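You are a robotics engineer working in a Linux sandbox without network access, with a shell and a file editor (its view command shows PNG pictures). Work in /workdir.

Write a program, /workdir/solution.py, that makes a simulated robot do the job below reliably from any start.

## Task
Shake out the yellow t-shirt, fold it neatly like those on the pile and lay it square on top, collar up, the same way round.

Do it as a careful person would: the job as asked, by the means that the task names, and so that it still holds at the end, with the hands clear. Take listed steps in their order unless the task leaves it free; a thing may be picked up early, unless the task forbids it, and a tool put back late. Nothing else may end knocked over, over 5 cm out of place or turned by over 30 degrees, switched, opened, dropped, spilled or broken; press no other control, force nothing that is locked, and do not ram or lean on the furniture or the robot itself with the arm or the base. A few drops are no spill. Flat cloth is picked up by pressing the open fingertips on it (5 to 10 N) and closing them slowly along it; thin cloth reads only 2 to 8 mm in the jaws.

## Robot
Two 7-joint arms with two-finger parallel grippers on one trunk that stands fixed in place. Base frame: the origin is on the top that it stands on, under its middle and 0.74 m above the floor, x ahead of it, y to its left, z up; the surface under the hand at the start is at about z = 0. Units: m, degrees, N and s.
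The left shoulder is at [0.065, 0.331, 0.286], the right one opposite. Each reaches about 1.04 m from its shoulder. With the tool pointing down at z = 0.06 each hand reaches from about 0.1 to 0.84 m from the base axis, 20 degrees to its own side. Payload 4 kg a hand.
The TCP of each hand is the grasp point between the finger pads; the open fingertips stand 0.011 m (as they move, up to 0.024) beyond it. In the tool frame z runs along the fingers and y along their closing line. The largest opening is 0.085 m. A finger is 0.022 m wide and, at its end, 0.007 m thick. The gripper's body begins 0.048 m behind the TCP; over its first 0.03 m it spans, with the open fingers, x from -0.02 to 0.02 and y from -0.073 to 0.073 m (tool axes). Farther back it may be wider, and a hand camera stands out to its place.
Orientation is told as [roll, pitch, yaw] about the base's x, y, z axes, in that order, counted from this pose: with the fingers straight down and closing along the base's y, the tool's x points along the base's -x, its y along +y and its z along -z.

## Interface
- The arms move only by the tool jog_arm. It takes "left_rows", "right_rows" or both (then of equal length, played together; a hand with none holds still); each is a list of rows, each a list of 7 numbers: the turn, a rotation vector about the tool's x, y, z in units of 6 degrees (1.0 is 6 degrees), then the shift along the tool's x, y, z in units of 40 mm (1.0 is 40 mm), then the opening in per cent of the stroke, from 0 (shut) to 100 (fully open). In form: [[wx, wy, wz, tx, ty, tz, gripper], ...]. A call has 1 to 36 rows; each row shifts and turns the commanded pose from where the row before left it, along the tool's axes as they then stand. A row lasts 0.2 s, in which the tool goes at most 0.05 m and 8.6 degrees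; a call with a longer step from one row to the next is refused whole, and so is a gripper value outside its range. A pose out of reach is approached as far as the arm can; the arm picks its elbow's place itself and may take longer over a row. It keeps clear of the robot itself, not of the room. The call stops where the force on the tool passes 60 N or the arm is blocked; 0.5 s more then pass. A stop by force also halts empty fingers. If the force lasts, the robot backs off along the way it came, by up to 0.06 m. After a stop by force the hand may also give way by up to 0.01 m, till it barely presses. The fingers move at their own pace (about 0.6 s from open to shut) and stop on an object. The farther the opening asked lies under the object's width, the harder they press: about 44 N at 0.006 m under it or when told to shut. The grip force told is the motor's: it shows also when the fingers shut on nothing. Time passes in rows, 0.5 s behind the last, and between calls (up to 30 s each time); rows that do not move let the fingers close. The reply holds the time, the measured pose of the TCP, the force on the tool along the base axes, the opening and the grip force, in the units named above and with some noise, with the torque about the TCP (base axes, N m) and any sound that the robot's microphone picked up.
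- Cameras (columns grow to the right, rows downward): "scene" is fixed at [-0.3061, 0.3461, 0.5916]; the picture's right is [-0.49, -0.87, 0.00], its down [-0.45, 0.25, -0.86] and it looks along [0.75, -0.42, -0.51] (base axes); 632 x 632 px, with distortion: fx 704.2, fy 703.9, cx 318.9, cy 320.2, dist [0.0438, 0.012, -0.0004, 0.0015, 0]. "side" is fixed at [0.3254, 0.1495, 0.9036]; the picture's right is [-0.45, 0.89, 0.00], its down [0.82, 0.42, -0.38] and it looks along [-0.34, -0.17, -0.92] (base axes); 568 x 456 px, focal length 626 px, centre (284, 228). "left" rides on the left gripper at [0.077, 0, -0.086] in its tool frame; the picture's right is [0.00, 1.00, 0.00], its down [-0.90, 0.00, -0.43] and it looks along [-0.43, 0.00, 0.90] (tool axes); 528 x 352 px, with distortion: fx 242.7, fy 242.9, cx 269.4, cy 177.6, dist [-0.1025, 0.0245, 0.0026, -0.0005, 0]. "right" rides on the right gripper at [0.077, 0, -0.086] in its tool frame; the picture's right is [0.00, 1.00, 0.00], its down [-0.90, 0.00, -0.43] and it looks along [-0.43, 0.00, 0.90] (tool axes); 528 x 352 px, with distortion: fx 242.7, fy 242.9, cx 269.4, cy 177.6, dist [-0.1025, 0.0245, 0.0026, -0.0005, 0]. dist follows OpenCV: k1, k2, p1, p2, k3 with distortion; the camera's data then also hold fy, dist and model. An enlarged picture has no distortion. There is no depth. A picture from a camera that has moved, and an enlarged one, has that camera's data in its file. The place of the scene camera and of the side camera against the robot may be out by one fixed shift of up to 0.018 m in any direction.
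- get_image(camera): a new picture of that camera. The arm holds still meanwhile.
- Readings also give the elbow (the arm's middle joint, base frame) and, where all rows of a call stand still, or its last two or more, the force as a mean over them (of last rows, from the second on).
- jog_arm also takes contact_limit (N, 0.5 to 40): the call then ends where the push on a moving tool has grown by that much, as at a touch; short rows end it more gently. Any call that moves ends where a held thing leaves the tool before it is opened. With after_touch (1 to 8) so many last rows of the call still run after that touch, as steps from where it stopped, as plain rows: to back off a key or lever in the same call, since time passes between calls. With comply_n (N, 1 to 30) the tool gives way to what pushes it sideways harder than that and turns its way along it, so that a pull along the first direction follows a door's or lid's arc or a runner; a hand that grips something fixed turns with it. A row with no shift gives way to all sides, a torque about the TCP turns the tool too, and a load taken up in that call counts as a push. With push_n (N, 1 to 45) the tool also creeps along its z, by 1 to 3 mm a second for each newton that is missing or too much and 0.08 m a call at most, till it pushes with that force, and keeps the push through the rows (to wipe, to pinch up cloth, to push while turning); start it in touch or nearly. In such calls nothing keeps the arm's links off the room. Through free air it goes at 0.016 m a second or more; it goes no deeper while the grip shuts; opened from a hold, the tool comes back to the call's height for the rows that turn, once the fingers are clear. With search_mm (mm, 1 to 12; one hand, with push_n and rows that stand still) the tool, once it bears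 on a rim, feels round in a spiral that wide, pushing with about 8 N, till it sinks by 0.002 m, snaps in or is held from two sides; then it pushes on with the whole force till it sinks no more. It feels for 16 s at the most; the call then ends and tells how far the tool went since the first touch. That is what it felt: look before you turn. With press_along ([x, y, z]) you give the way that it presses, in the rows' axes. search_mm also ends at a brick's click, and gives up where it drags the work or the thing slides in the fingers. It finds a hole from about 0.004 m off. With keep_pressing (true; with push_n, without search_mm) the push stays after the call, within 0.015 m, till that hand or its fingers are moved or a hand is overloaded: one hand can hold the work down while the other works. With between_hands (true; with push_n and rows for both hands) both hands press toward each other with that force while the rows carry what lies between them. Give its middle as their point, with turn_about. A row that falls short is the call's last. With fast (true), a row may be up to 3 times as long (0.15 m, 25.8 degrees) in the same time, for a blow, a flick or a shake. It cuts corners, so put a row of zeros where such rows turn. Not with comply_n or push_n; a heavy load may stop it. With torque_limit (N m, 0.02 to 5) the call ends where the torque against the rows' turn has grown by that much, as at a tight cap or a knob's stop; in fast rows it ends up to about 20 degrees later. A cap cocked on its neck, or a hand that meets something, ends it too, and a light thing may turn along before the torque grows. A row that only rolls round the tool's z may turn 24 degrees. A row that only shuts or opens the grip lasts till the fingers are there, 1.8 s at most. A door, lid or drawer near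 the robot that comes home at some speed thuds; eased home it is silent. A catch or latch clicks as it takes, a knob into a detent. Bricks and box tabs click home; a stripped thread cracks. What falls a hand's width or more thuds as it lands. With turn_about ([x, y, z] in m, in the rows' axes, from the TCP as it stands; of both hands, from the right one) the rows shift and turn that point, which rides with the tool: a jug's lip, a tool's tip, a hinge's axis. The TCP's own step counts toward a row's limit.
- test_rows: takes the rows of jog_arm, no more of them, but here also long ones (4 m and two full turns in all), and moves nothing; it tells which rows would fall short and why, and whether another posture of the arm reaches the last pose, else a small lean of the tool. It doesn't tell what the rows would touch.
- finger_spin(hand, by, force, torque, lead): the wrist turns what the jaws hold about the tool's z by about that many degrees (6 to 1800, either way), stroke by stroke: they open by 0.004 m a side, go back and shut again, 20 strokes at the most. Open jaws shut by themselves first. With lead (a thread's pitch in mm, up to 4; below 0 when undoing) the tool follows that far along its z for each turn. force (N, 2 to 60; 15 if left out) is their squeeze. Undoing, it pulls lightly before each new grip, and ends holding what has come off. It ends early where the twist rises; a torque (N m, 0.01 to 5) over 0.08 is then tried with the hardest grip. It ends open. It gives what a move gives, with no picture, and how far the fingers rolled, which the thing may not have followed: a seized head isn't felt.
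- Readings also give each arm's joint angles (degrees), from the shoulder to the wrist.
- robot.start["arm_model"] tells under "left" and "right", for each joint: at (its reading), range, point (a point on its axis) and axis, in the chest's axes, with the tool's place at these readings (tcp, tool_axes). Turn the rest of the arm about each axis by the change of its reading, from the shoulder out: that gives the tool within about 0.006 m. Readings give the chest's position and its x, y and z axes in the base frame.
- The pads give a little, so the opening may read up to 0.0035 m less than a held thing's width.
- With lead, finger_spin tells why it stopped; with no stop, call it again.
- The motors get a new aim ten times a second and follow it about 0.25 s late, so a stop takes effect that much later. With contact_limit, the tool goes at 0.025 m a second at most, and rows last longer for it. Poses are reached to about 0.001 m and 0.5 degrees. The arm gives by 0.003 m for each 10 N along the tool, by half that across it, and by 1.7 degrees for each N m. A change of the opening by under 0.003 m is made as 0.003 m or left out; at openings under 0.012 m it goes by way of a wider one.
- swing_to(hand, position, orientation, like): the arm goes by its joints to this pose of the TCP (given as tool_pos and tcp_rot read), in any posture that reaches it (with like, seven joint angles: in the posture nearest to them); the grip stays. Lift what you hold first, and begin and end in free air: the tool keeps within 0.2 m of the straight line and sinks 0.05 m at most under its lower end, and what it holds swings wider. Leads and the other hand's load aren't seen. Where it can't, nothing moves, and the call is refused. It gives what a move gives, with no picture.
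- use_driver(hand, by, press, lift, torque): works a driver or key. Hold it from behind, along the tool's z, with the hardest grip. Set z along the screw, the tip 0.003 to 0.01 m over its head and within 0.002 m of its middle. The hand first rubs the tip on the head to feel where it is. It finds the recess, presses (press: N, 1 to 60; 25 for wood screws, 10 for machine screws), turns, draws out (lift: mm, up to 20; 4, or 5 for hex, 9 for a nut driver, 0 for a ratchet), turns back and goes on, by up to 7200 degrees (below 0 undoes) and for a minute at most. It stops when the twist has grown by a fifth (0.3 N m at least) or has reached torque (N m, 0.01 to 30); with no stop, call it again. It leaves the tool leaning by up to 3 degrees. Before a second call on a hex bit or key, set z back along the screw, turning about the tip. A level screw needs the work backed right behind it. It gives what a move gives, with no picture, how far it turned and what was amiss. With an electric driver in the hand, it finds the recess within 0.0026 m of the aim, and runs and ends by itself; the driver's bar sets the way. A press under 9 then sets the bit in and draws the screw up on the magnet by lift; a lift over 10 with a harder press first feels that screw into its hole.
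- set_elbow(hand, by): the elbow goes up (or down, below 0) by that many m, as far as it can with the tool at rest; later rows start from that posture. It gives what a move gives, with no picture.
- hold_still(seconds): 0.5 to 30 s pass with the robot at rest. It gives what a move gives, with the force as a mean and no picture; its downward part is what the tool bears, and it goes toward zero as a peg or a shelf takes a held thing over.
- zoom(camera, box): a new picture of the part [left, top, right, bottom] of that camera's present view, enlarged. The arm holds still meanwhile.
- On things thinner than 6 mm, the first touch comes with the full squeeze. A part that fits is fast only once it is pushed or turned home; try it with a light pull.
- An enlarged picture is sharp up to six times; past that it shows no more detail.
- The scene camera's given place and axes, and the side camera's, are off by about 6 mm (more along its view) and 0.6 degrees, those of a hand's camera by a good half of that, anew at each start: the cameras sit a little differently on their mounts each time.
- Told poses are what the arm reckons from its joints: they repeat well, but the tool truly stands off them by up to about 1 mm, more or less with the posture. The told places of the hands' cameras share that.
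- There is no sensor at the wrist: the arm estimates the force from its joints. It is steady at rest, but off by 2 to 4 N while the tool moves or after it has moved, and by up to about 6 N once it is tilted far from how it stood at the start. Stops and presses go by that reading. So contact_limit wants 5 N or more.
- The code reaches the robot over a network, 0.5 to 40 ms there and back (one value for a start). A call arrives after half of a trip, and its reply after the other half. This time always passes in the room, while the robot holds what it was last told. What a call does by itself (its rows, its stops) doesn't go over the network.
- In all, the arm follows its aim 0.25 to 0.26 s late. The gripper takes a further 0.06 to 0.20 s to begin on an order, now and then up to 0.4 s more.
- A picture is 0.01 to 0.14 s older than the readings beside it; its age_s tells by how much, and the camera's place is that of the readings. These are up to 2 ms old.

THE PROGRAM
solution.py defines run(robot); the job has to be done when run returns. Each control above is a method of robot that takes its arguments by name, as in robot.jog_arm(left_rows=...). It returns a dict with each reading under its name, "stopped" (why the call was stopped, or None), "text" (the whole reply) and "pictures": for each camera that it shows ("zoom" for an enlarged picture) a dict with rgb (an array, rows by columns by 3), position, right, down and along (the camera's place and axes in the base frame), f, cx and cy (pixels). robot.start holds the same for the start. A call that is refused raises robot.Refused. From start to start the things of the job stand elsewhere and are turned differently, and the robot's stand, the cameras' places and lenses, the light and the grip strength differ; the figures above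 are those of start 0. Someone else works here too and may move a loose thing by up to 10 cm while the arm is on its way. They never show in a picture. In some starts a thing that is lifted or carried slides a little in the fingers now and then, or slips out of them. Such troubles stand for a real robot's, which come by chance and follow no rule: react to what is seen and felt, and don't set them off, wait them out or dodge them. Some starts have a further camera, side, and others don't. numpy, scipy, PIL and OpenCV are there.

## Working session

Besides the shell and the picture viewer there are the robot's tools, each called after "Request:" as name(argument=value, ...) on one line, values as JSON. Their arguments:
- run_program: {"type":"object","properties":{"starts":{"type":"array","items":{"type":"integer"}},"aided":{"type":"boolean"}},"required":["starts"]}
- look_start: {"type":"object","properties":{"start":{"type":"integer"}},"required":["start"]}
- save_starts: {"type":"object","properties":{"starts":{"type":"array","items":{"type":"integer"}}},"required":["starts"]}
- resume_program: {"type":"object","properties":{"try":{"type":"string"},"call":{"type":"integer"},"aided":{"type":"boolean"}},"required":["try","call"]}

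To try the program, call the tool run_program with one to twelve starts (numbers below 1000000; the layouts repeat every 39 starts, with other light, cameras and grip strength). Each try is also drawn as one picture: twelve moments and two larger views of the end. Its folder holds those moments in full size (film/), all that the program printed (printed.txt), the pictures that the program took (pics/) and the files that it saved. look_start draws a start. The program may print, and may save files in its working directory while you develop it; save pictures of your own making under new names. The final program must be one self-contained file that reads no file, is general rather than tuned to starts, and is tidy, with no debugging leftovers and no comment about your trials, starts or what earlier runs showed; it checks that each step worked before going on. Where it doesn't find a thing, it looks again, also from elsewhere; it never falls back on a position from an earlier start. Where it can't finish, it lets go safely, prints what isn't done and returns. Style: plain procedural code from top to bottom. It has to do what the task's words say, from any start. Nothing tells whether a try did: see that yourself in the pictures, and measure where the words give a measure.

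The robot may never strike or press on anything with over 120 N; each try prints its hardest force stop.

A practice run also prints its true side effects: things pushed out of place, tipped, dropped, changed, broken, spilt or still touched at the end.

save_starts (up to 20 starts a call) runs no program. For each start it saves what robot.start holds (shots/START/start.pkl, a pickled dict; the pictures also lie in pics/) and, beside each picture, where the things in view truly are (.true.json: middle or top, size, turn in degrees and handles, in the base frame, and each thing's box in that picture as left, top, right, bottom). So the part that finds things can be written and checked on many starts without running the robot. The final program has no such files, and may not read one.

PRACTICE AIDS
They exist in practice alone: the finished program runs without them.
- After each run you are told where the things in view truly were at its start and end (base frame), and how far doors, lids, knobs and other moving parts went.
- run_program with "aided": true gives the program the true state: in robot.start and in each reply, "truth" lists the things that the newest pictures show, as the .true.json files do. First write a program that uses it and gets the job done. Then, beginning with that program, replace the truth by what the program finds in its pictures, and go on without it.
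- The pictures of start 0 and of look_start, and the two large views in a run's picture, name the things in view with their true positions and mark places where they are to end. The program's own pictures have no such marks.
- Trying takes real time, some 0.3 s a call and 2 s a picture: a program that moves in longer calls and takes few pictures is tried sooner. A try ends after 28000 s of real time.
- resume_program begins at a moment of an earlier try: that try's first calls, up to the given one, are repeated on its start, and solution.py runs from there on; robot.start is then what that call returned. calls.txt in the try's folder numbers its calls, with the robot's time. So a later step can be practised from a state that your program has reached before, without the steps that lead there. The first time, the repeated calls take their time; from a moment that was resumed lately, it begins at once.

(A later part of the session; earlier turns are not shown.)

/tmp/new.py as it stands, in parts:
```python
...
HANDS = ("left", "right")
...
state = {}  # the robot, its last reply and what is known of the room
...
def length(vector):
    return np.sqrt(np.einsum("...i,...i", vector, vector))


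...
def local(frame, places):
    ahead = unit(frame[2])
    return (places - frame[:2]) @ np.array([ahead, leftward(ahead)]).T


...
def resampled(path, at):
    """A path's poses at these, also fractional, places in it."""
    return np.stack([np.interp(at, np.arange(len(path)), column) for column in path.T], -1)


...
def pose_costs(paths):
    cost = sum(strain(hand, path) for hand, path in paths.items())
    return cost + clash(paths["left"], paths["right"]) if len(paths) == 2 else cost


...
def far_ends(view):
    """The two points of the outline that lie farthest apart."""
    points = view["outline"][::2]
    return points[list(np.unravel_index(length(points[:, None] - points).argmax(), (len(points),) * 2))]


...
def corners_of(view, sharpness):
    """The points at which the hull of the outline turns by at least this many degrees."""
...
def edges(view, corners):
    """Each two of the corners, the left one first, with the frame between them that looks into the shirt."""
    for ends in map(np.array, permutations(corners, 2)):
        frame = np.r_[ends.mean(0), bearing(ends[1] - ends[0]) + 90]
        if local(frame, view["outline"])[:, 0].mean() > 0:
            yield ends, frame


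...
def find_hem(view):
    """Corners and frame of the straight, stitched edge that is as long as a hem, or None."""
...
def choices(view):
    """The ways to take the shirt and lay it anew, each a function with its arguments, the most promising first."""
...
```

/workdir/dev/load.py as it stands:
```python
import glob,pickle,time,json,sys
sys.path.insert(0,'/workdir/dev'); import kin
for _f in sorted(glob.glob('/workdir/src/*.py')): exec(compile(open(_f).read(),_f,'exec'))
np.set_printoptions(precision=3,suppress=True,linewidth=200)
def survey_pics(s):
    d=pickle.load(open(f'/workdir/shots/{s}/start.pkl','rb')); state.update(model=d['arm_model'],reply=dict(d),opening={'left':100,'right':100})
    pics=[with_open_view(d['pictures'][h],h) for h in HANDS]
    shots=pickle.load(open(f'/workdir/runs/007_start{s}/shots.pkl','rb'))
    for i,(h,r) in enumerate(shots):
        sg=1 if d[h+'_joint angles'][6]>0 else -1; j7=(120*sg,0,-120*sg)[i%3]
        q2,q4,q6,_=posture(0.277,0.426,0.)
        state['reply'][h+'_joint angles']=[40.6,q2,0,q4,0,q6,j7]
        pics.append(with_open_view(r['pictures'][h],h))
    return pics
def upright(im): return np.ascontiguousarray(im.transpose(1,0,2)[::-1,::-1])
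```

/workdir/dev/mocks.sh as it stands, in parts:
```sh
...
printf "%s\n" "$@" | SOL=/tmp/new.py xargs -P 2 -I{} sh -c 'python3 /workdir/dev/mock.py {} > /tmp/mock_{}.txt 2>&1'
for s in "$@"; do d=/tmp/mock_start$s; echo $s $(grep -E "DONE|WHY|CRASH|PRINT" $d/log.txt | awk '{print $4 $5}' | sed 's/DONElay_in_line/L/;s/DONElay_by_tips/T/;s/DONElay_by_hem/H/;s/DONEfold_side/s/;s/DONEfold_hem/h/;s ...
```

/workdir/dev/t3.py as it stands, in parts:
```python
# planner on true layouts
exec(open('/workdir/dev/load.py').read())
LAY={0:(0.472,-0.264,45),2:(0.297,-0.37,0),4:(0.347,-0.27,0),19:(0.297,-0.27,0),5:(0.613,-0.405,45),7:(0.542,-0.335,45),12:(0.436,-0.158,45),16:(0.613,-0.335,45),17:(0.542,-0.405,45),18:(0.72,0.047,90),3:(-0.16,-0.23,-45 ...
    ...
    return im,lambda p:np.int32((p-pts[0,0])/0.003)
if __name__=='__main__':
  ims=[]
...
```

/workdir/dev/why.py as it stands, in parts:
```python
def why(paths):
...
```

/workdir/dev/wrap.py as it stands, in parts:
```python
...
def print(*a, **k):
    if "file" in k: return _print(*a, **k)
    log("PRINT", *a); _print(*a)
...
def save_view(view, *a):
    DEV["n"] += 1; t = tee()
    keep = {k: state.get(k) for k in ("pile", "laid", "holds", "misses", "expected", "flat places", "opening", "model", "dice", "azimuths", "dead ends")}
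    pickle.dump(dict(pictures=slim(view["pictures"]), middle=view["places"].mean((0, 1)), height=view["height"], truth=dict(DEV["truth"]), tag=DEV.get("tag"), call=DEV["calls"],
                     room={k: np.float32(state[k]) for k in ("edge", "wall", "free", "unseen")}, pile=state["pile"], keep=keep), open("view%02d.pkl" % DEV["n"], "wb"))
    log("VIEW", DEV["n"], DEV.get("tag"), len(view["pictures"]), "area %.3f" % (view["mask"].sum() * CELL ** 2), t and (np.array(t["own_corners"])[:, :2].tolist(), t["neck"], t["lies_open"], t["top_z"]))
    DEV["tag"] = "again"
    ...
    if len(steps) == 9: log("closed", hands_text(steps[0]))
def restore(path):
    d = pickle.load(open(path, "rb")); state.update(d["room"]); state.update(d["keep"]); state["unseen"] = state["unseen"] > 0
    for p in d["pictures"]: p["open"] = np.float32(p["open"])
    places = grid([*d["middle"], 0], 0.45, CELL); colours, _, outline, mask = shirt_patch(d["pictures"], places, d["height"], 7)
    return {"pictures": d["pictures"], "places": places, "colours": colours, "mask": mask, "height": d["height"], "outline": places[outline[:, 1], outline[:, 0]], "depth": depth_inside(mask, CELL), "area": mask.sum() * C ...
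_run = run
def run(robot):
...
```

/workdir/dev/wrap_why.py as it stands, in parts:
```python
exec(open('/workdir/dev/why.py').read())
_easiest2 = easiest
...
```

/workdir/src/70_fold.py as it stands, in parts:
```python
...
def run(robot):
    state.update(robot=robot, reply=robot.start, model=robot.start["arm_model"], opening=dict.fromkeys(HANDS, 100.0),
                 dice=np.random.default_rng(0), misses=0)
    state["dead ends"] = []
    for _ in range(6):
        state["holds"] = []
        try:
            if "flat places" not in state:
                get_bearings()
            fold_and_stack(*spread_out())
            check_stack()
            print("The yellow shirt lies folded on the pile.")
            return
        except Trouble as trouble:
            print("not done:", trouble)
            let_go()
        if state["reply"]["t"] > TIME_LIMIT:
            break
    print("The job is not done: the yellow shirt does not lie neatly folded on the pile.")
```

```bash
cd /workdir; cat dev/why.py; cat > dev/t21.py <<'E'
# replay the decision at saved views: python3 dev/t21.py view.pkl ...
exec(open('/workdir/dev/load.py').read()); exec(open('/workdir/dev/why.py').read())
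import os; src=open('/workdir/dev/wrap.py').read(); exec(src[src.index('def restore'):src.index('_run = run')])
class Go(Exception): pass
def pinch(paths,*a,**k): raise Go(paths)
_e=easiest
def easiest(*a,**k):
    global ROOM_LIMIT
    try: return _e(*a,**k)
    except NoRoom:
        ROOM_LIMIT,keep=9,ROOM_LIMIT; n,p=_e(*a); ROOM_LIMIT=keep
        print('    WHY',pose_costs(p).round(2),why({h:resampled(q,np.arange(2*len(q)-1)/2) for h,q in p.items()}),[q[0,:2] for q in p.values()]); raise
def load(f):
    v=restore(f)
    if 'parks' in globals() and callable(globals()['parks']): state['parks']={h:parks(h) for h in HANDS}
    return v
if __name__=='__main__':
  for f in sys.argv[1:]:
    v=load(f); print(f[5:],state['holds'][-3:],'far %.2f'%length(np.subtract(*far_ends(v))),'area %.3f'%v['area'],state['azimuths'] if f==sys.argv[1] else '')
    for lay,a in choices(v):
        t=time.time()
        try: lay(v,*a)
        except NoRoom: print('   ',lay.__name__,'no room')
        except Go as g: print('   ',lay.__name__,'OK',pose_costs(g.args[0]).max().round(3),'%.0f s'%(time.time()-t)); break
E
python3 dev/t21.py runs/031_start117/view0[3-9].pkl runs/031_start117/view1*.pkl 2>&1 | cut -c1-330 > /tmp/a.txt & python3 dev/t21.py runs/031_start129/view0[3-9].pkl 2>&1 | cut -c1-330 > /tmp/b.txt; wait; cat /tmp/a.txt /tmp/b.txt
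```

```text
def why(paths):
    out=[]
    for hand,path in paths.items():
        balls,twist=arm_balls(hand,path),np.abs(twist_of(hand,path)); sh,el,wr,tip=(balls[...,n,:] for n in (0,3,6,-1))
        bend=np.degrees(np.arccos(np.clip(np.sum(direction(wr-el)*direction(tip-wr),-1),-1,1)))
        room=np.concatenate([read_map("wall",balls[...,2:7,:2]),read_map("edge",balls[...,7:,:2])],-1)-(BALL_RADII+WANDER)[2:]
        feet=tuple((joined(FOOT[a],0.0),joined(FOOT[a],0.33),0.05 if a==hand else 0.07) for a in HANDS)
        gaps=np.array([gap_to_line(balls[...,4:,:],s,e)-r-BALL_RADII[4:] for s,e,r in POST+feet]).min(-1)
        pile=state['pile']
        parts={'lim':8*limits(length(wr-sh),bend),'twist':0.004*over(twist-150),'wall':tight(room.min(-1)),'post':tight(gaps[:4].min(0)),'feet':tight(gaps[4:].min(0)),'lean':0.0005*length(lean_of(hand,path))*(path[...,2]<0.01),
               'pile':5*over(0.055-beyond_box(pile["frame"],pile["size"],path[...,:2]))*(path[...,2]<pile["height"])}
        out+=['%s.%s[%d]=%.2f'%(hand[0],k,v.argmax(),v.max()) for k,v in parts.items() if v.max()>0.015]
        out+=['%s@%s'%(hand[0],path[0,:2].round(2))]
    if len(paths)==2:
        c=clash(paths['left'],paths['right'])
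        if c.max()>0.015: out.append('clash[%d]=%.2f'%(c.argmax(),c.max()))
    return ' '.join(out)
031_start117/view03.pkl ['tip', 'tip'] far 0.56 area 0.072 {'left': (np.int64(-168), np.int64(168)), 'right': (np.int64(-72), np.int64(160))}
    WHY [0.09 0.   0.   0.   0.09 0.04 0.01 0.01 0.01 0.01 0.02] l.wall[8]=0.09 l@[0.28 0.2 ] r.pile[0]=0.11 r@[ 0.62 -0.19] [array([0.28, 0.2 ]), array([ 0.618, -0.194])]
    lay_by_tips no room
031_start117/view04.pkl ['tip', 'tip', 'tip'] far 0.56 area 0.073 
    WHY [0.05 0.04 0.   0.   0.09 0.04 0.01 0.01 0.01 0.01 0.02] l.wall[8]=0.09 l.post[1]=0.03 l@[ 0.08 -0.04] r.twist[0]=0.03 r@[ 0.27 -0.52] [array([ 0.081, -0.041]), array([ 0.27 , -0.521])]
    lay_by_tips no room
031_start117/view05.pkl ['tip', 'tip', 'tip'] far 0.50 area 0.050 
    WHY [0.   0.   0.01 0.   0.01 0.03 0.02 0.   0.   0.   0.01] l.post[11]=0.15 l@[-0.19  0.24] r@[0.22 0.06] [array([-0.191,  0.241]), array([0.224, 0.057])]
    lay_by_tips no room
031_start117/view06.pkl ['tip', 'tip', 'tip'] far 0.55 area 0.064 
    WHY [0.04 0.03 0.   0.01 0.12 0.17 0.   0.01 0.01 0.01 0.01] l.twist[10]=0.16 l@[-0.16  0.25] r@[0.34 0.18] [array([-0.162,  0.247]), array([0.341, 0.185])]
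    lay_by_tips no room
031_start117/view07.pkl ['tip', 'tip', 'tip'] far 0.56 area 0.061 
    WHY [0.12 0.09 0.01 0.   0.09 0.04 0.01 0.01 0.01 0.01 0.02] l.wall[8]=0.09 l@[0.17 0.05] r.twist[0]=0.10 r@[ 0.19 -0.46] [array([0.167, 0.055]), array([ 0.188, -0.461])]
    lay_by_tips no room
031_start117/view08.pkl ['tip', 'tip', 'tip'] far 0.55 area 0.060 
    WHY [0.   0.   0.01 0.   0.09 0.04 0.01 0.01 0.01 0.01 0.02] l.wall[8]=0.09 l@[0.32 0.17] r@[ 0.71 -0.15] [array([0.317, 0.175]), array([ 0.708, -0.15 ])]
    lay_by_tips no room
031_start117/view09.pkl ['tip', 'tip', 'tip'] far 0.53 area 0.061 
    WHY [0.   0.   0.   0.   0.09 0.03 0.01 0.01 0.01 0.01 0.02] l.wall[8]=0.08 l@[0.17 0.07] r@[ 0.34 -0.39] [array([0.174, 0.065]), array([ 0.344, -0.393])]
    lay_by_tips no room
031_start117/view10.pkl ['tip', 'tip', 'tip'] far 0.56 area 0.069 
    WHY [0.02 0.01 0.01 0.   0.09 0.03 0.01 0.01 0.01 0.01 0.02] l.wall[8]=0.09 l@[0.67 0.01] r@[0.16 0.08] [array([0.674, 0.005]), array([0.163, 0.084])]
    lay_by_tips no room
031_start117/view11.pkl ['tip', 'tip', 'tip'] far 0.52 area 0.054 
    WHY [0.   0.   0.01 0.   0.01 0.08 0.06 0.   0.   0.   0.01] l.post[11]=0.23 l@[-0.28  0.14] r@[0.2  0.15] [array([-0.285,  0.137]), array([0.2 , 0.15])]
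    lay_by_tips no room
031_start129/view03.pkl ['tip', 'tip'] far 0.55 area 0.064 {'left': (np.int64(-168), np.int64(168)), 'right': (np.int64(-52), np.int64(140))}
    WHY [0.   0.   0.   0.   0.01 0.01 0.   0.01 0.2  0.05 0.02] l.twist[15]=0.26 l.wall[17]=0.08 l@[-0.23  0.21] r@[0.26 0.08] [array([-0.229,  0.211]), array([0.257, 0.079])]
    lay_by_tips no room
031_start129/view04.pkl ['tip', 'tip', 'tip'] far 0.52 area 0.069 
    lay_by_tips OK 0.058 8 s
031_start129/view05.pkl ['tip', 'tips', 'tip'] far 0.52 area 0.065 
    WHY [0.   0.   0.06 0.19 0.   0.   0.   0.2  0.09 0.01 0.01] l.twist[13]=0.25 l.feet[4]=0.06 l@[0.36 0.24] r@[ 0.72 -0.07] [array([0.357, 0.241]), array([ 0.721, -0.074])]
    lay_by_tips no room
031_start129/view06.pkl ['tips', 'tip', 'tip'] far 0.53 area 0.066 
    WHY [0.01 0.   0.05 0.12 0.01 0.   0.05 0.12 0.03 0.07 0.07] l.twist[6]=0.11 l.wall[18]=0.06 l@[-0.12  0.17] r@[0.36 0.1 ] [array([-0.116,  0.169]), array([0.364, 0.098])]
    lay_by_tips no room
031_start129/view07.pkl ['tip', 'tip', 'tip'] far 0.56 area 0.074 
    WHY [0.24 0.13 0.05 0.08 0.   0.   0.2  0.09 0.   0.01 0.03] l.twist[11]=0.25 l.wall[20]=0.02 l.feet[4]=0.05 l@[0.3 0.3] r.wall[0]=0.22 r.lean[0]=0.02 r@[0.75 0.06] [array([0.297, 0.296]), array([0.753, 0.056])]
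    lay_by_tips no room
031_start129/view08.pkl ['tip', 'tip', 'tip'] far 0.48 area 0.056 
    WHY [0.   0.   0.   0.02 0.01 0.01 0.   0.02 0.13 0.06 0.02] l.twist[15]=0.17 l.wall[17]=0.07 l@[-0.19  0.17] r@[0.24 0.19] [array([-0.192,  0.167]), array([0.244, 0.192])]
    lay_by_tips no room
031_start129/view09.pkl ['tip', 'tip', 'tip'] far 0.52 area 0.084 
    WHY [0.14 0.11 0.04 0.   0.11 0.12 0.05 0.01 0.01 0.01 0.01] l.twist[3]=0.15 l.feet[3]=0.02 l@[-0.08  0.29] r@[ 0.3  -0.01] [array([-0.077,  0.29 ]), array([ 0.299, -0.008])]
    lay_by_tips no room
```

```bash
cd /workdir; grep -v -E "closed|stretched|swing (left|right)|azimuths" runs/031_start120/log.txt | cut -c1-250 | sed -n '22,62p'; echo; grep -v -E "swing (left|right)|azimuths|closed" runs/031_start140/log.txt | cut -c1-250 | tail -32
```

```text
  165  554 #56 plan lay_in_line [0. 0. 0. 0. 0. 0. 0. 0.]
  183  691 #62 release r[   0.264   -0.018    0.029 -180.1  ] F[-0.2, -0.1, 0.0] w3.7/25 e0.01
  185  702 #63 DONE lay_in_line
  189  707 #65 VIEW 3 lay_in_line 1 area 0.064 ([[0.227, 0.46], [0.328, 0.297], [0.242, -0.017], [0.184, 0.368]], [0.297, 0.194, 0.002], 0.37, 0.05)
  189  707 #65 print None
  189  717 #65 plan lay_by_tips [0.   0.   0.   0.   0.01 0.01 0.01 0.   0.   0.01 0.01]
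  235  889 #72 pinched l[  0.234   0.448   0.002 245.607] F[-0.6, 1.1, 7.5] w3.0/20 e0.02 r[  0.237  -0.021   0.003 -77.899] F[-2.9, -0.8, 10.9] w6.3/20 e0.01
  251 1024 #79 release l[  0.617   0.253   0.01  204.9  ] F[-1.3, -0.2, 1.5] w2.2/20 e0.00 r[   0.268   -0.166    0.013 -118.295] F[0.0, 1.9, 0.8] w5.9/19 e0.01
  253 1039 #80 DONE lay_by_tips
  279 1066 #94 VIEW 4 lay_by_tips 4 area 0.114 ([[0.623, 0.214], [0.327, 0.145], [0.295, -0.184], [0.267, 0.293]], [0.172, 0.024, 0.002], 0.63, 0.028)
  279 1066 #94 print None
  279 1072 #94 plan lay_by_tips [0.01 0.01 0.   0.   0.   0.   0.   0.01 0.01 0.01 0.02]
  304 1152 #99 pinched l[  0.269   0.277   0.003 312.8  ] F[-0.1, 0.1, 11.5] w4.1/29 e0.01 r[   0.286   -0.174    0.003 -113.301] F[-2.0, 1.4, 12.6] w8.5/6 e0.01
  323 1301 #107 release l[  0.223   0.571   0.011 270.399] F[-3.2, -3.9, 0.7] w3.7/28 e0.01 r[  -0.088    0.199    0.012 -156.151] F[4.1, 1.5, 1.5] w7.0/3 e0.04
  326 1316 #108 REFUSED swing_to it found no way there; nothing moved
  326 1316 #108 DONE lay_by_tips
  345 1423 #120 VIEW 5 lay_by_tips 4 area 0.103 ([[0.441, 0.259], [0.181, 0.043], [-0.038, 0.204], [0.226, 0.582]], [0.13, 0.338, 0.002], 0.62, 0.072)
  345 1423 #120 print None
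  345 1430 #120 plan lay_by_tips [0.   0.   0.   0.01 0.01 0.01 0.01 0.01 0.01 0.01 0.01]
  367 1559 #123 pinched l[ 0.222  0.555  0.001 91.6  ] F[-2.4, 0.2, 6.9] w6.3/10 e0.01 r[   0.41     0.261    0.003 -188.5  ] F[0.5, -1.0, 3.4] w4.1/20 e0.01
  386 1708 #131 release l[  0.383   0.521   0.011 108.9  ] F[0.0, -0.3, 0.1] w6.3/10 e0.05 r[   0.669    0.283    0.017 -170.755] F[-1.8, -0.9, 3.1] w4.1/20 e0.01
  390 1721 #133 DONE lay_by_tips
  401 1731 #140 VIEW 6 lay_by_tips 3 area 0.155 ([[0.703, 0.307], [0.542, 0.092], [0.243, 0.175], [0.398, 0.551]], [0.215, 0.384, 0.002], 0.86, 0.028)
  401 1731 #140 print None
  401 1732 #140 hem None
  401 1732 #140 plan take_tip [0. 0.]
  408 1754 #142 pinched r[   0.236    0.142    0.003 -106.899] F[0.4, 1.2, 8.3] w5.9/22 e0.01
  408 1756 #142 plan lay_in_line [0. 0. 0. 0. 0. 0. 0. 0.]
  438 2000 #151 release r[   0.267   -0.036    0.025 -179.8  ] F[-1.1, -0.3, 0.1] w5.2/19 e0.02
  440 2041 #152 DONE lay_in_line
  443 2105 #154 VIEW 7 lay_in_line 1 area 0.055 ([[0.247, 0.26], [0.269, 0.254], [0.297, -0.011], [0.325, 0.254]], [0.268, 0.181, 0.024], 0.32, 0.054)
  443 2105 #154 print None
  443 2105 #154 plan take_tip [0. 0.]
  450 2148 #156 pinched r[  0.273   0.341   0.003 -97.4  ] F[-1.2, 0.4, 4.6] w3.3/25 e0.01
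  450 2149 #156 plan lay_in_line [0. 0. 0. 0. 0. 0. 0. 0.]
  469 2274 #162 release r[   0.203   -0.076    0.026 -190.4  ] F[-1.2, 1.5, 1.3] w3.0/24 e0.00
  471 2284 #163 DONE lay_in_line
  475 2291 #165 VIEW 8 lay_in_line 1 area 0.052 ([[0.3, -0.023], [0.22, 0.234], [0.218, 0.231], [0.274, 0.108]], [0.237, 0.263, 0.035], 0.3, 0.079)
  475 2291 #165 print None
  475 2291 #165 plan take_tip [0.01 0.  ]
  486 2331 #168 pinched l[  0.201   0.294   0.009 134.299] F[-2.7, -2.4, 22.5] w3.3/29 e0.00

  397 1672 #149 VIEW 7 fold_side 2 area 0.132 ([[0.254, -0.203], [0.242, 0.025], [0.584, 0.012], [0.615, -0.173]], [0.713, -0.007, 0.002], 0.74, 0.034)
  397 1672 #149 fit [[0, -1], [1, 1]] [ 0.244 -0.054 -1.081] 0.045
  397 1672 #149 fit [[0.0, -1.0], [1.0, 0.097]] [ 0.243 -0.024  2.259] 0.005
  397 1672 #149 plan fold_over [0.01 0.   0.   0.   0.   0.   0.   0.   0.  ]
  406 1698 #153 pinched l[  0.564  -0.199   0.003 182.096] F[-0.9, -2.4, 4.1] w3.5/27 e0.00 r[   0.27    -0.166    0.002 -177.907] F[-0.8, -2.6, 6.4] w3.2/24 e0.02
  408 1712 #154 release l[  0.557  -0.037   0.013 182.2  ] F[0.2, 0.8, -0.2] w3.5/27 e0.00 r[   0.267   -0.077    0.012 -177.9  ] F[0.8, 0.5, -0.1] w3.2/24 e0.01
  410 1723 #155 DONE fold_side
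  415 1731 #158 VIEW 8 fold_side 1 area 0.094 ([[0.249, -0.053], [0.242, 0.022], [0.585, 0.021], [0.576, -0.069]], [0.713, -0.007, 0.002], 0.54, 0.044)
  415 1731 #158 fit [[0.0, -1.0], [1.0, 0.097]] [0.247 0.011 0.919] 0.048
  415 1731 #158 fit [[0.0, -0.097], [1.0, 0.097]] [ 0.243 -0.023  1.859] 0.008
  415 1732 #158 plan fold_over [0.01 0.   0.   0.   0.   0.   0.   0.   0.  ]
  427 1754 #163 pinched l[  0.268   0.05    0.004 271.948] F[-4.5, 0.4, 11.6] w3.5/13 e0.01 r[   0.273   -0.094    0.004 -268.145] F[-4.6, 1.2, 8.3] w8.0/6 e0.02
  430 1783 #164 release l[  0.641   0.065   0.018 271.894] F[-0.2, -0.4, 1.4] w3.5/12 e0.02 r[   0.646   -0.083    0.018 -268.1  ] F[0.5, 0.9, 1.5] w7.7/4 e0.01
  433 1800 #165 DONE fold_hem
  438 1806 #167 VIEW 9 fold_hem 1 area 0.049 ([[0.667, -0.038], [0.671, 0.03], [0.583, 0.019], [0.573, -0.068]], [0.712, -0.007, 0.002], 0.29, 0.042)
  438 1806 #167 fit [[0.0, -0.097], [1.0, 0.097]] [ 0.362 -0.031  4.679] 0.123
  438 1806 #167 fit [[0.215, -0.097], [1.0, 0.097]] [ 0.252 -0.022  1.199] 0.017
  450 1817 #173 mark 0.016
  450 1817 #173 mark 0.005
  450 1817 #173 pile {'frame': array([ 0.916,  0.049, 90.   ]), 'size': array([0.232, 0.202]), 'height': np.float64(0.062195753044557815)} {'centre': [0.92, 0.047, 0.052], 'yaw': 0.0}
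  450 1817 #173 sides [ 0.212 -0.099  0.455  0.102] size [0.243 0.201]
  450 1819 #173 plan carry_plan [0.02 0.   0.   0.01 0.01 0.01 0.01 0.01 0.01 0.01 0.01 0.01 0.01]
  450 1820 #173 plan carry_plan [0.03 0.01 0.01 0.01 0.01 0.01 0.01 0.01 0.01 0.01 0.01 0.01 0.01]
  461 1860 #177 pinched l[  0.514   0.062   0.006 270.994] F[-3.0, -0.6, 10.2] w9.3/34 e0.03 r[  0.518  -0.093   0.011 -88.23 ] F[-2.7, 0.9, 12.5] w8.3/29 e0.15
  474 2000 #182 release l[  1.001  -0.036   0.09  180.226] F[-3.1, 1.6, 1.5] w8.3/32 e0.03 r[   0.835   -0.036    0.09  -179.673] F[3.3, 3.3, 1.1] w7.0/25 e0.03
  478 2037 #184 DONE stack
  481 2040 #186 VIEW 10 stack 1 area 0.053 ([[0.871, 0.109], [1.04, 0.066], [0.987, 0.055], [0.859, 0.033]], [0.941, 0.165, 0.064], 0.32, 0.106)
  481 2040 #186 sides [-0.135 -0.116  0.113  0.099] size [0.248 0.215]
  481 2040 #186 print [0.93  0.014]
  481 2040 #186 PRINT The yellow shirt lies folded on the pile.
  481 2040 #186 TRUTH {'name': 'yellow t-shirt', 'centre': [0.929, 0.02, 0.075], 'corners': [[1.046, 0.133, 0.047], [0.832, 0.159, 0.062], [0.822, -0.077, 0.081], [1.005, -0.1, 0.095]], 'top_z': 0.106, 'own_corners': [[0.871, 0.109, 0.067], [1.04, 0.
  481 2040 #186 END
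```

```bash
cd /workdir; python3 dev/views.py v/a.png 7 270 runs/031_start{140,135}
```

```text
(no output)
```

View /workdir/v/a.png

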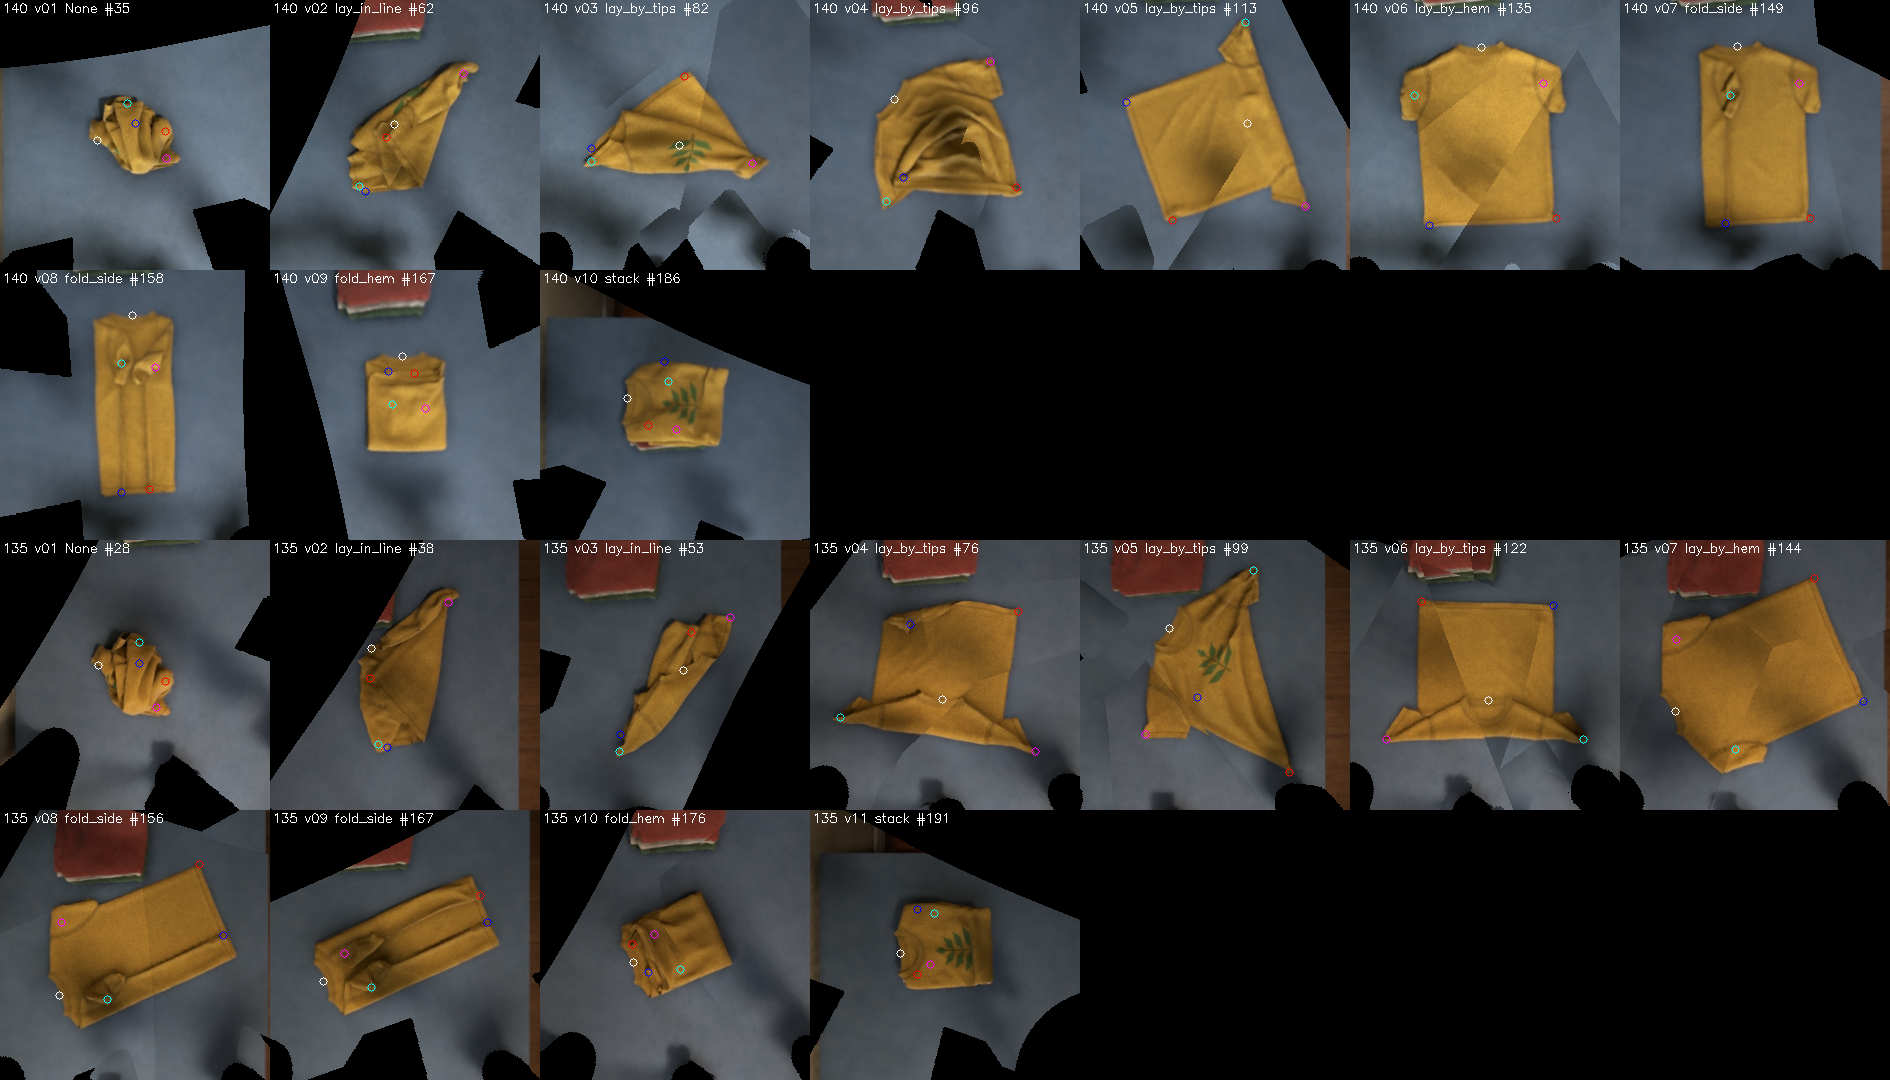

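```bash
cd /workdir; for d in runs/02[1-3]_* runs/031_*; do [ -f $d/log.txt ] && echo ${d#runs/} $(grep -E "DONE|NO ROOM|CRASH|PRINT" $d/log.txt | awk '{print $4 $5 $6}' | sed 's/DONElay_in_line/L/;s/DONElay_by_tips/T/;s/DONElay_by_hem/H/;s/DONEfold_side/s/;s/DONEfold_hem/h/;s/DONEstack/K/;s/NOROOMlay_by_tips/(t)/;s/NOROOMlay_by_hem/(h)/;s/NOROOMfold_over/(f)/;s/NOROOMcarry_plan/(c)/;s/CRASH.*/!/;s/PRINTThe.*/./;s/PRINT.*/?/' | tr -d '\n') " L$(( ${d##*start} % 39 ))"; done
```

```text
021_start4 ??  L4
022_start4 sshK?  L4
023_start108 LL(t)LTTHsshK.  L30
023_start80 LLTHTHTHss!  L2
023_start82 LLTHTHsshK.  L4
023_start83 LLT(h)THT??T?(h)T!  L5
023_start85 LLT(t)(t)THsshK.  L7
023_start86 LLTTHTH(t)T?H!  L8
023_start88 LLLT?LLTTTH!  L10
023_start89 LLTHT?(h)T?TT(h)T!  L11
023_start91 LLTHTHsshK.  L13
023_start94 LLTTHsshK.  L16
023_start95 LLTTHsshK.  L17
023_start96 LLTTHsshK.  L18
031_start117 LL(t)L(t)L(t)?(t)?LL(t)L(t)L(t)L(t)!  L0
031_start120 LLTTTLLL?TLL!  L3
031_start124 LLTTTHTHsshK.  L7
031_start126 LLTT(t)THTHssh(c)!  L9
031_start129 LL(t)L?L(t)L(t)L(t)L(t)L(t)!  L12
031_start134 LLTTHsshK.  L17
031_start135 LLTTTHsshK.  L18
031_start136 ??????.  L19
031_start140 ??LTTTHsshK.  L23
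031_start144 ??????.  L27
031_start147 ??????????????LLTTH?s!  L30
031_start153 LLTTHsshK.  L36
```

```bash
cd /workdir; for d in runs/023_* runs/031_*; do awk -v d=${d#runs/} '/VIEW .* lay_by_hem/{f=1; n=$5; next} f&&/ fit /{m=$NF} f&&/ reach /{print d, "v" n, "misfit", m, $5, $6, $7; f=0} f&&/VIEW/{f=0}' $d/log.txt; done | tr '\n' ';' | fold -w 220; python3 - <<'E'
import sys; sys.argv=['x']
exec(open('/workdir/dev/t21.py').read().split("if __name__")[0])
import cv2
ims=[]
for f in '023_start80/view05 023_start80/view07 023_start82/view05 023_start83/view06 023_start86/view06 023_start86/view08 023_start89/view05 023_start91/view05 031_start124/view07 031_start126/view07 031_start120/view06 031_start120/view05'.split():
    try: d=pickle.load(open('runs/'+f+'.pkl','rb')); state['dead ends']=[]; v=restore('runs/'+f+'.pkl')
    except Exception as e: print(f,e); continue
    im=cv2.convertScaleAbs(upright(v['colours']),alpha=200/np.percentile(v['colours'].max(-1),97))[40:410,40:410].copy(); cv2.putText(im,f+' '+str(d['tag']),(3,14),0,0.45,(255,255,255)); ims.append(im)
while len(ims)%4: ims.append(ims[0]*0)
cv2.imwrite('v/a.png',np.vstack([np.hstack(ims[i:i+4]) for i in range(0,len(ims),4)])[...,::-1])
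E
```

```text
023_start108 v7 misfit 0.009 [0.209 0.21 ];023_start80 v9 misfit 0.008 [0.224 0.208] ;023_start82 v7 misfit 0.012 [0.208 0.204] ;023_start85 v6 misfit 0.011 [0.23 0.192] ;023_start86 v8 misfit 0.011 [0.218 0.181] ;023_st
art86 v11 misfit 0.015 [0.198 0.169] ;023_start91 v7 misfit 0.008 [0.237 0.202] ;023_start94 v6 misfit 0.008 [0.214 0.205] ;023_start95 v6 misfit 0.011 [0.223 0.207] ;023_start96 v6 misfit 0.006 [0.216 0.206] ;031_start1
24 v7 misfit 0.013 [0.206 0.202] ;031_start124 v9 misfit 0.012 [0.216 0.202] ;031_start126 v7 misfit 0.027 [0.213 0.197] ;031_start126 v9 misfit 0.007 [0.189 0.236] ;031_start134 v6 misfit 0.009 [0.196 0.207] ;031_start1
35 v7 misfit 0.009 [0.213 0.218] ;031_start140 v6 misfit 0.004 [0.215 0.212] ;031_start147 v13 misfit 0.010 [0.203 0.229] ;031_start153 v6 misfit 0.006 [0.206 0.217] ;
```

View /workdir/v/a.png

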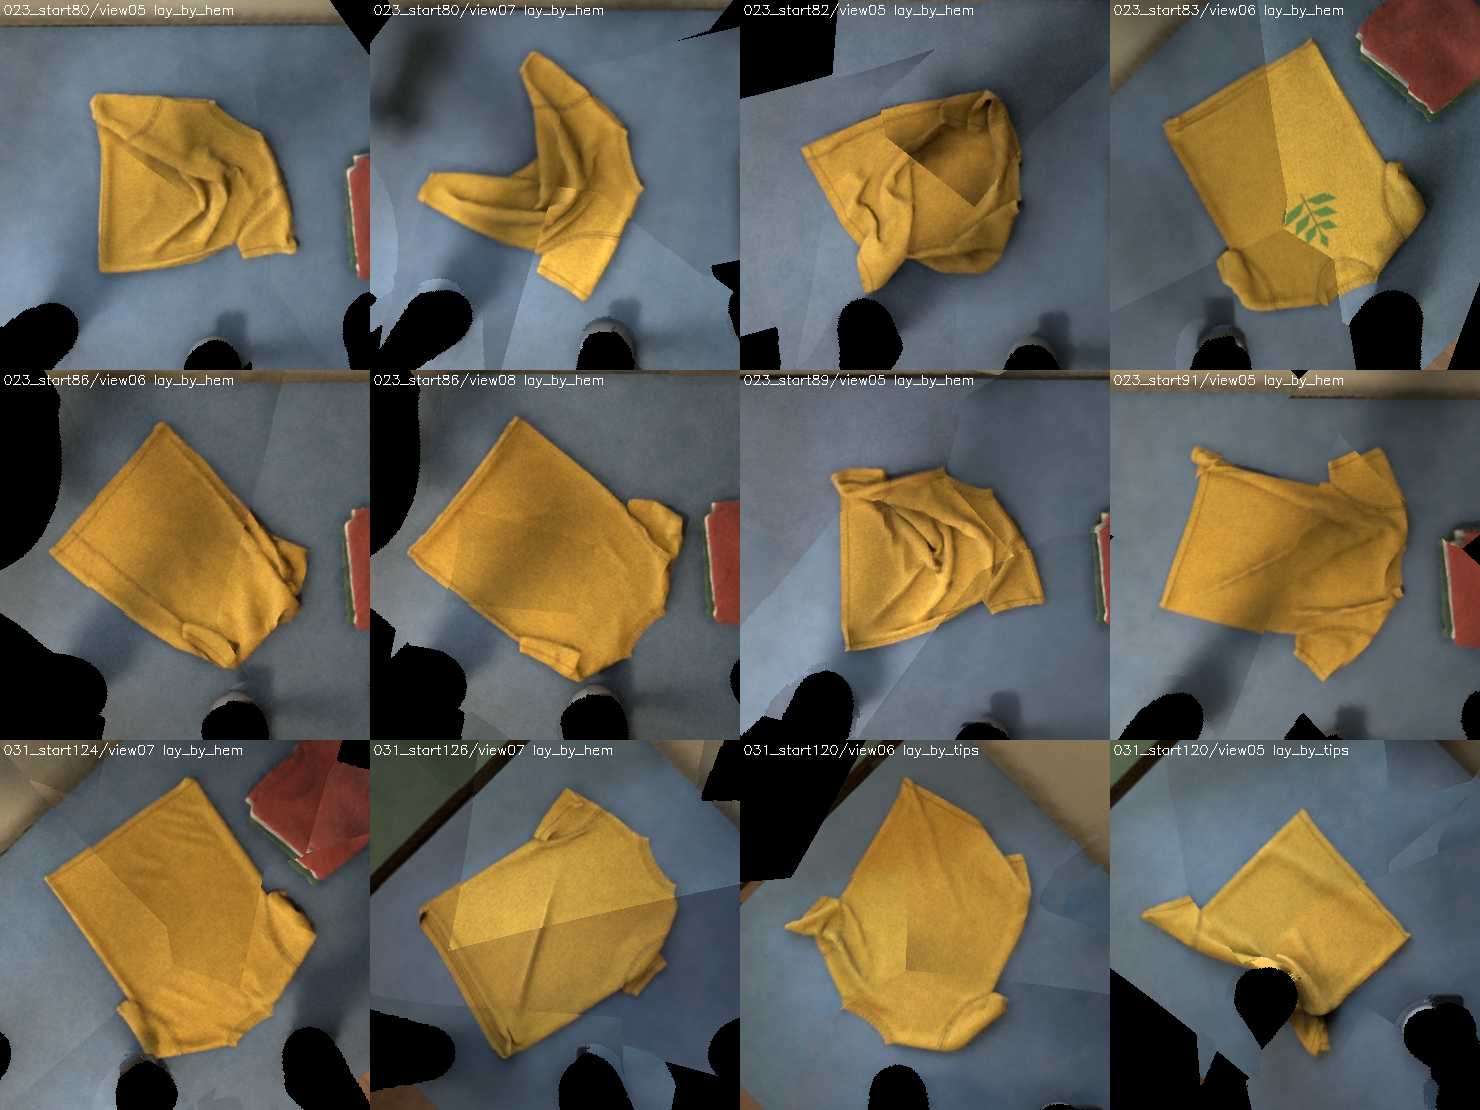

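```bash
cd /workdir; python3 - <<'E'
import sys; sys.argv=['x']
exec(open('/workdir/dev/t21.py').read().split("if __name__")[0])
for f in '031_start120/view06 031_start120/view05 031_start120/view11'.split():
    v=restore('runs/'+f+'.pkl'); print(f,state['holds'],state['laid'],v['area'])
    print(np.array(corners_of(v,55)).round(2).tolist(), np.array(corners_of(v,40)).round(2).tolist())
    for c,fr in edges(v,corners_of(v,45)): print(c.ravel().round(2),'len %.2f beyond %.3f fresh %.2f'%(length(c[1]-c[0]),-local(fr,v['outline'])[:,0].min(),local(state['laid'],c)[:,0].max()))
    print(find_hem(v))
E
grep -E "#(17[0-9]|18[0-6]) " runs/031_start120/log.txt | cut -c1-200; sed -n '176,184p' runs/031_start120/calls.txt
```

```text
031_start120/view06 ['tip', 'tip', 'tips', 'tips', 'tips'] [   0.545    0.425 -130.   ] 0.155424
[[0.7, 0.32], [0.4, 0.55]] [[0.7, 0.32], [0.4, 0.55], [0.15, 0.22], [0.54, 0.08], [0.23, 0.12]]
[0.7  0.32 0.4  0.55] len 0.38 beyond 0.001 fresh -0.00
[0.4  0.55 0.15 0.22] len 0.42 beyond 0.069 fresh 0.41
[0.15 0.22 0.7  0.32] len 0.55 beyond 0.205 fresh 0.41
[0.15 0.22 0.54 0.08] len 0.41 beyond 0.067 fresh 0.41
[0.54 0.08 0.7  0.32] len 0.28 beyond 0.012 fresh 0.27
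[0.54 0.08 0.4  0.55] len 0.49 beyond 0.218 fresh 0.27
None
031_start120/view05 ['tip', 'tip', 'tips', 'tips'] [  0.045   0.405 -40.   ] 0.102908
[[0.22, 0.58], [-0.05, 0.23], [0.43, 0.26], [0.18, 0.05]] [[0.22, 0.58], [-0.05, 0.23], [0.43, 0.26], [0.18, 0.05]]
[ 0.22  0.58 -0.05  0.23] len 0.44 beyond 0.007 fresh 0.04
[-0.05  0.23  0.43  0.26] len 0.48 beyond 0.192 fresh 0.39
[-0.05  0.23  0.18  0.05] len 0.29 beyond 0.007 fresh 0.33
[0.43 0.26 0.22 0.58] len 0.38 beyond 0.003 fresh 0.39
[0.18 0.05 0.22 0.58] len 0.53 beyond 0.234 fresh 0.33
[0.18 0.05 0.43 0.26] len 0.33 beyond 0.004 fresh 0.39
(array([[0.181, 0.049],
       [0.431, 0.257]]), array([  0.306,   0.153, 129.76 ]))
031_start120/view11 ['tip', 'tip', 'tips', 'tips', 'tips', 'tip', 'tip', 'tip', 'tips'] [  0.445   0.025 130.   ] 0.09243599999999999
[[0.64, 0.18], [0.26, -0.13]] [[0.64, 0.18], [0.26, -0.13], [0.21, -0.1], [0.32, 0.26], [0.18, 0.09]]
[0.64 0.18 0.32 0.26] len 0.33 beyond 0.060 fresh 0.26
[0.64 0.18 0.18 0.09] len 0.47 beyond 0.140 fresh 0.22
[ 0.26 -0.13  0.64  0.18] len 0.50 beyond 0.004 fresh 0.00
[ 0.21 -0.1   0.64  0.18] len 0.52 beyond 0.054 fresh 0.06
[ 0.21 -0.1   0.26 -0.13] len 0.06 beyond 0.005 fresh 0.06
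[ 0.32  0.26  0.26 -0.13] len 0.39 beyond 0.108 fresh 0.26
[ 0.32  0.26  0.21 -0.1 ] len 0.37 beyond 0.080 fresh 0.26
[0.32 0.26 0.18 0.09] len 0.22 beyond 0.001 fresh 0.26
[ 0.18  0.09  0.26 -0.13] len 0.23 beyond 0.037 fresh 0.22
[ 0.18  0.09  0.21 -0.1 ] len 0.19 beyond 0.001 fresh 0.22
None
  495 2391 #171 swing right
  499 2419 #173 swing left
  502 2432 #174 swing right
  510 2485 #177 release l[  0.463   0.369   0.026 150.3  ] F[-1.5, -0.3, -0.3] w3.3/29 e0.03
  512 2492 #178 DONE lay_in_line
  516 2496 #180 VIEW 9 lay_in_line 1 area 0.055 ([[0.235, -0.05], [0.247, 0.051], [0.392, 0.253], [0.378, 0.158]], [0.486, 0.34, 0.006], 0.33, 0.047)
  516 2496 #180 print None
  516 2504 #180 plan lay_by_tips [0.   0.   0.   0.   0.01 0.01 0.01 0.   0.01 0.01 0.01]
  516 2514 #181 STOPPED jog_arm stopped in row 15 (right hand): the arm was blocked; the commanded pose is now the measured one [([0.2769, 0.3133, 0.3699], [-0.2, 0.4, -0.6]), ([0.1831, -0.1884, 0.270
  528 2514 #181 PRINT trying again: the arm was stopped: stopped in row 15 (right hand): the arm was blocked; the commanded pose is now the measured one
  528 2514 #181 let go l[  0.277   0.313   0.347 231.6  ] F[-0.2, 0.4, -0.6] w42.5/0 e0.03 r[   0.182   -0.19     0.248 -128.811] F[-1.0, 0.0, 1.9] w42.9/0 e0.11
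  534 2519 #184 swing right
  538 2524 #186 VIEW 10 again 1 area 0.055 ([[0.235, -0.05], [0.247, 0.051], [0.392, 0.253], [0.378, 0.158]], [0.486, 0.34, 0.006], 0.33, 0.047)
  538 2524 #186 print None
  538 2531 #186 plan lay_by_tips [0.   0.   0.   0.   0.02 0.02 0.01 0.01 0.   0.   0.01]
176 507.4 s jog_arm
177 510.2 s jog_arm
178 512.4 s jog_arm
179 516.2 s jog_arm
180 516.2 s get_image
181 527.6 s jog_arm
182 529.3 s jog_arm
183 531.0 s jog_arm
184 534.4 s swing_to
```

```bash
cd /workdir; ls runs/031_start144/pics/*.png | xargs -n1 basename | head -44 | tr '\n' ' '; python3 - <<'E'
from PIL import Image, ImageOps, ImageDraw
import glob
fs=[f for f in sorted(glob.glob('runs/031_start144/pics/*.png')) if not f.split('/')[-1].startswith('000')]
fs=fs[8:11]+fs[19:32]
W=Image.new('RGB',(396*4,264*4))
for i,f in enumerate(fs):
    im=ImageOps.autocontrast(Image.open(f).convert('RGB'),preserve_tone=True).resize((396,264)); ImageDraw.Draw(im).text((5,5),f[-13:]); W.paste(im,(396*(i%4),264*(i//4)))
W.save('v/a.png')
E
```

```text
000_left.png 000_right.png 000_scene.png 000_side.png 001_left.png 002_right.png 004_left.png 007_left.png 010_left.png 013_right.png 016_right.png 019_right.png 026_left.png 028_left.png 031_left.png 033_left.png 037_left.png 038_right.png 041_left.png 044_left.png 047_left.png 049_right.png 052_right.png 055_right.png 059_left.png 064_left.png 068_left.png 070_left.png 073_left.png 077_left.png 080_left.png 083_left.png 085_left.png 087_left.png 090_left.png 092_left.png 094_left.png 096_left.png 099_left.png 102_left.png 103_right.png 106_left.png 108_left.png 111_left.png xargs: basename: terminated by signal 13
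```

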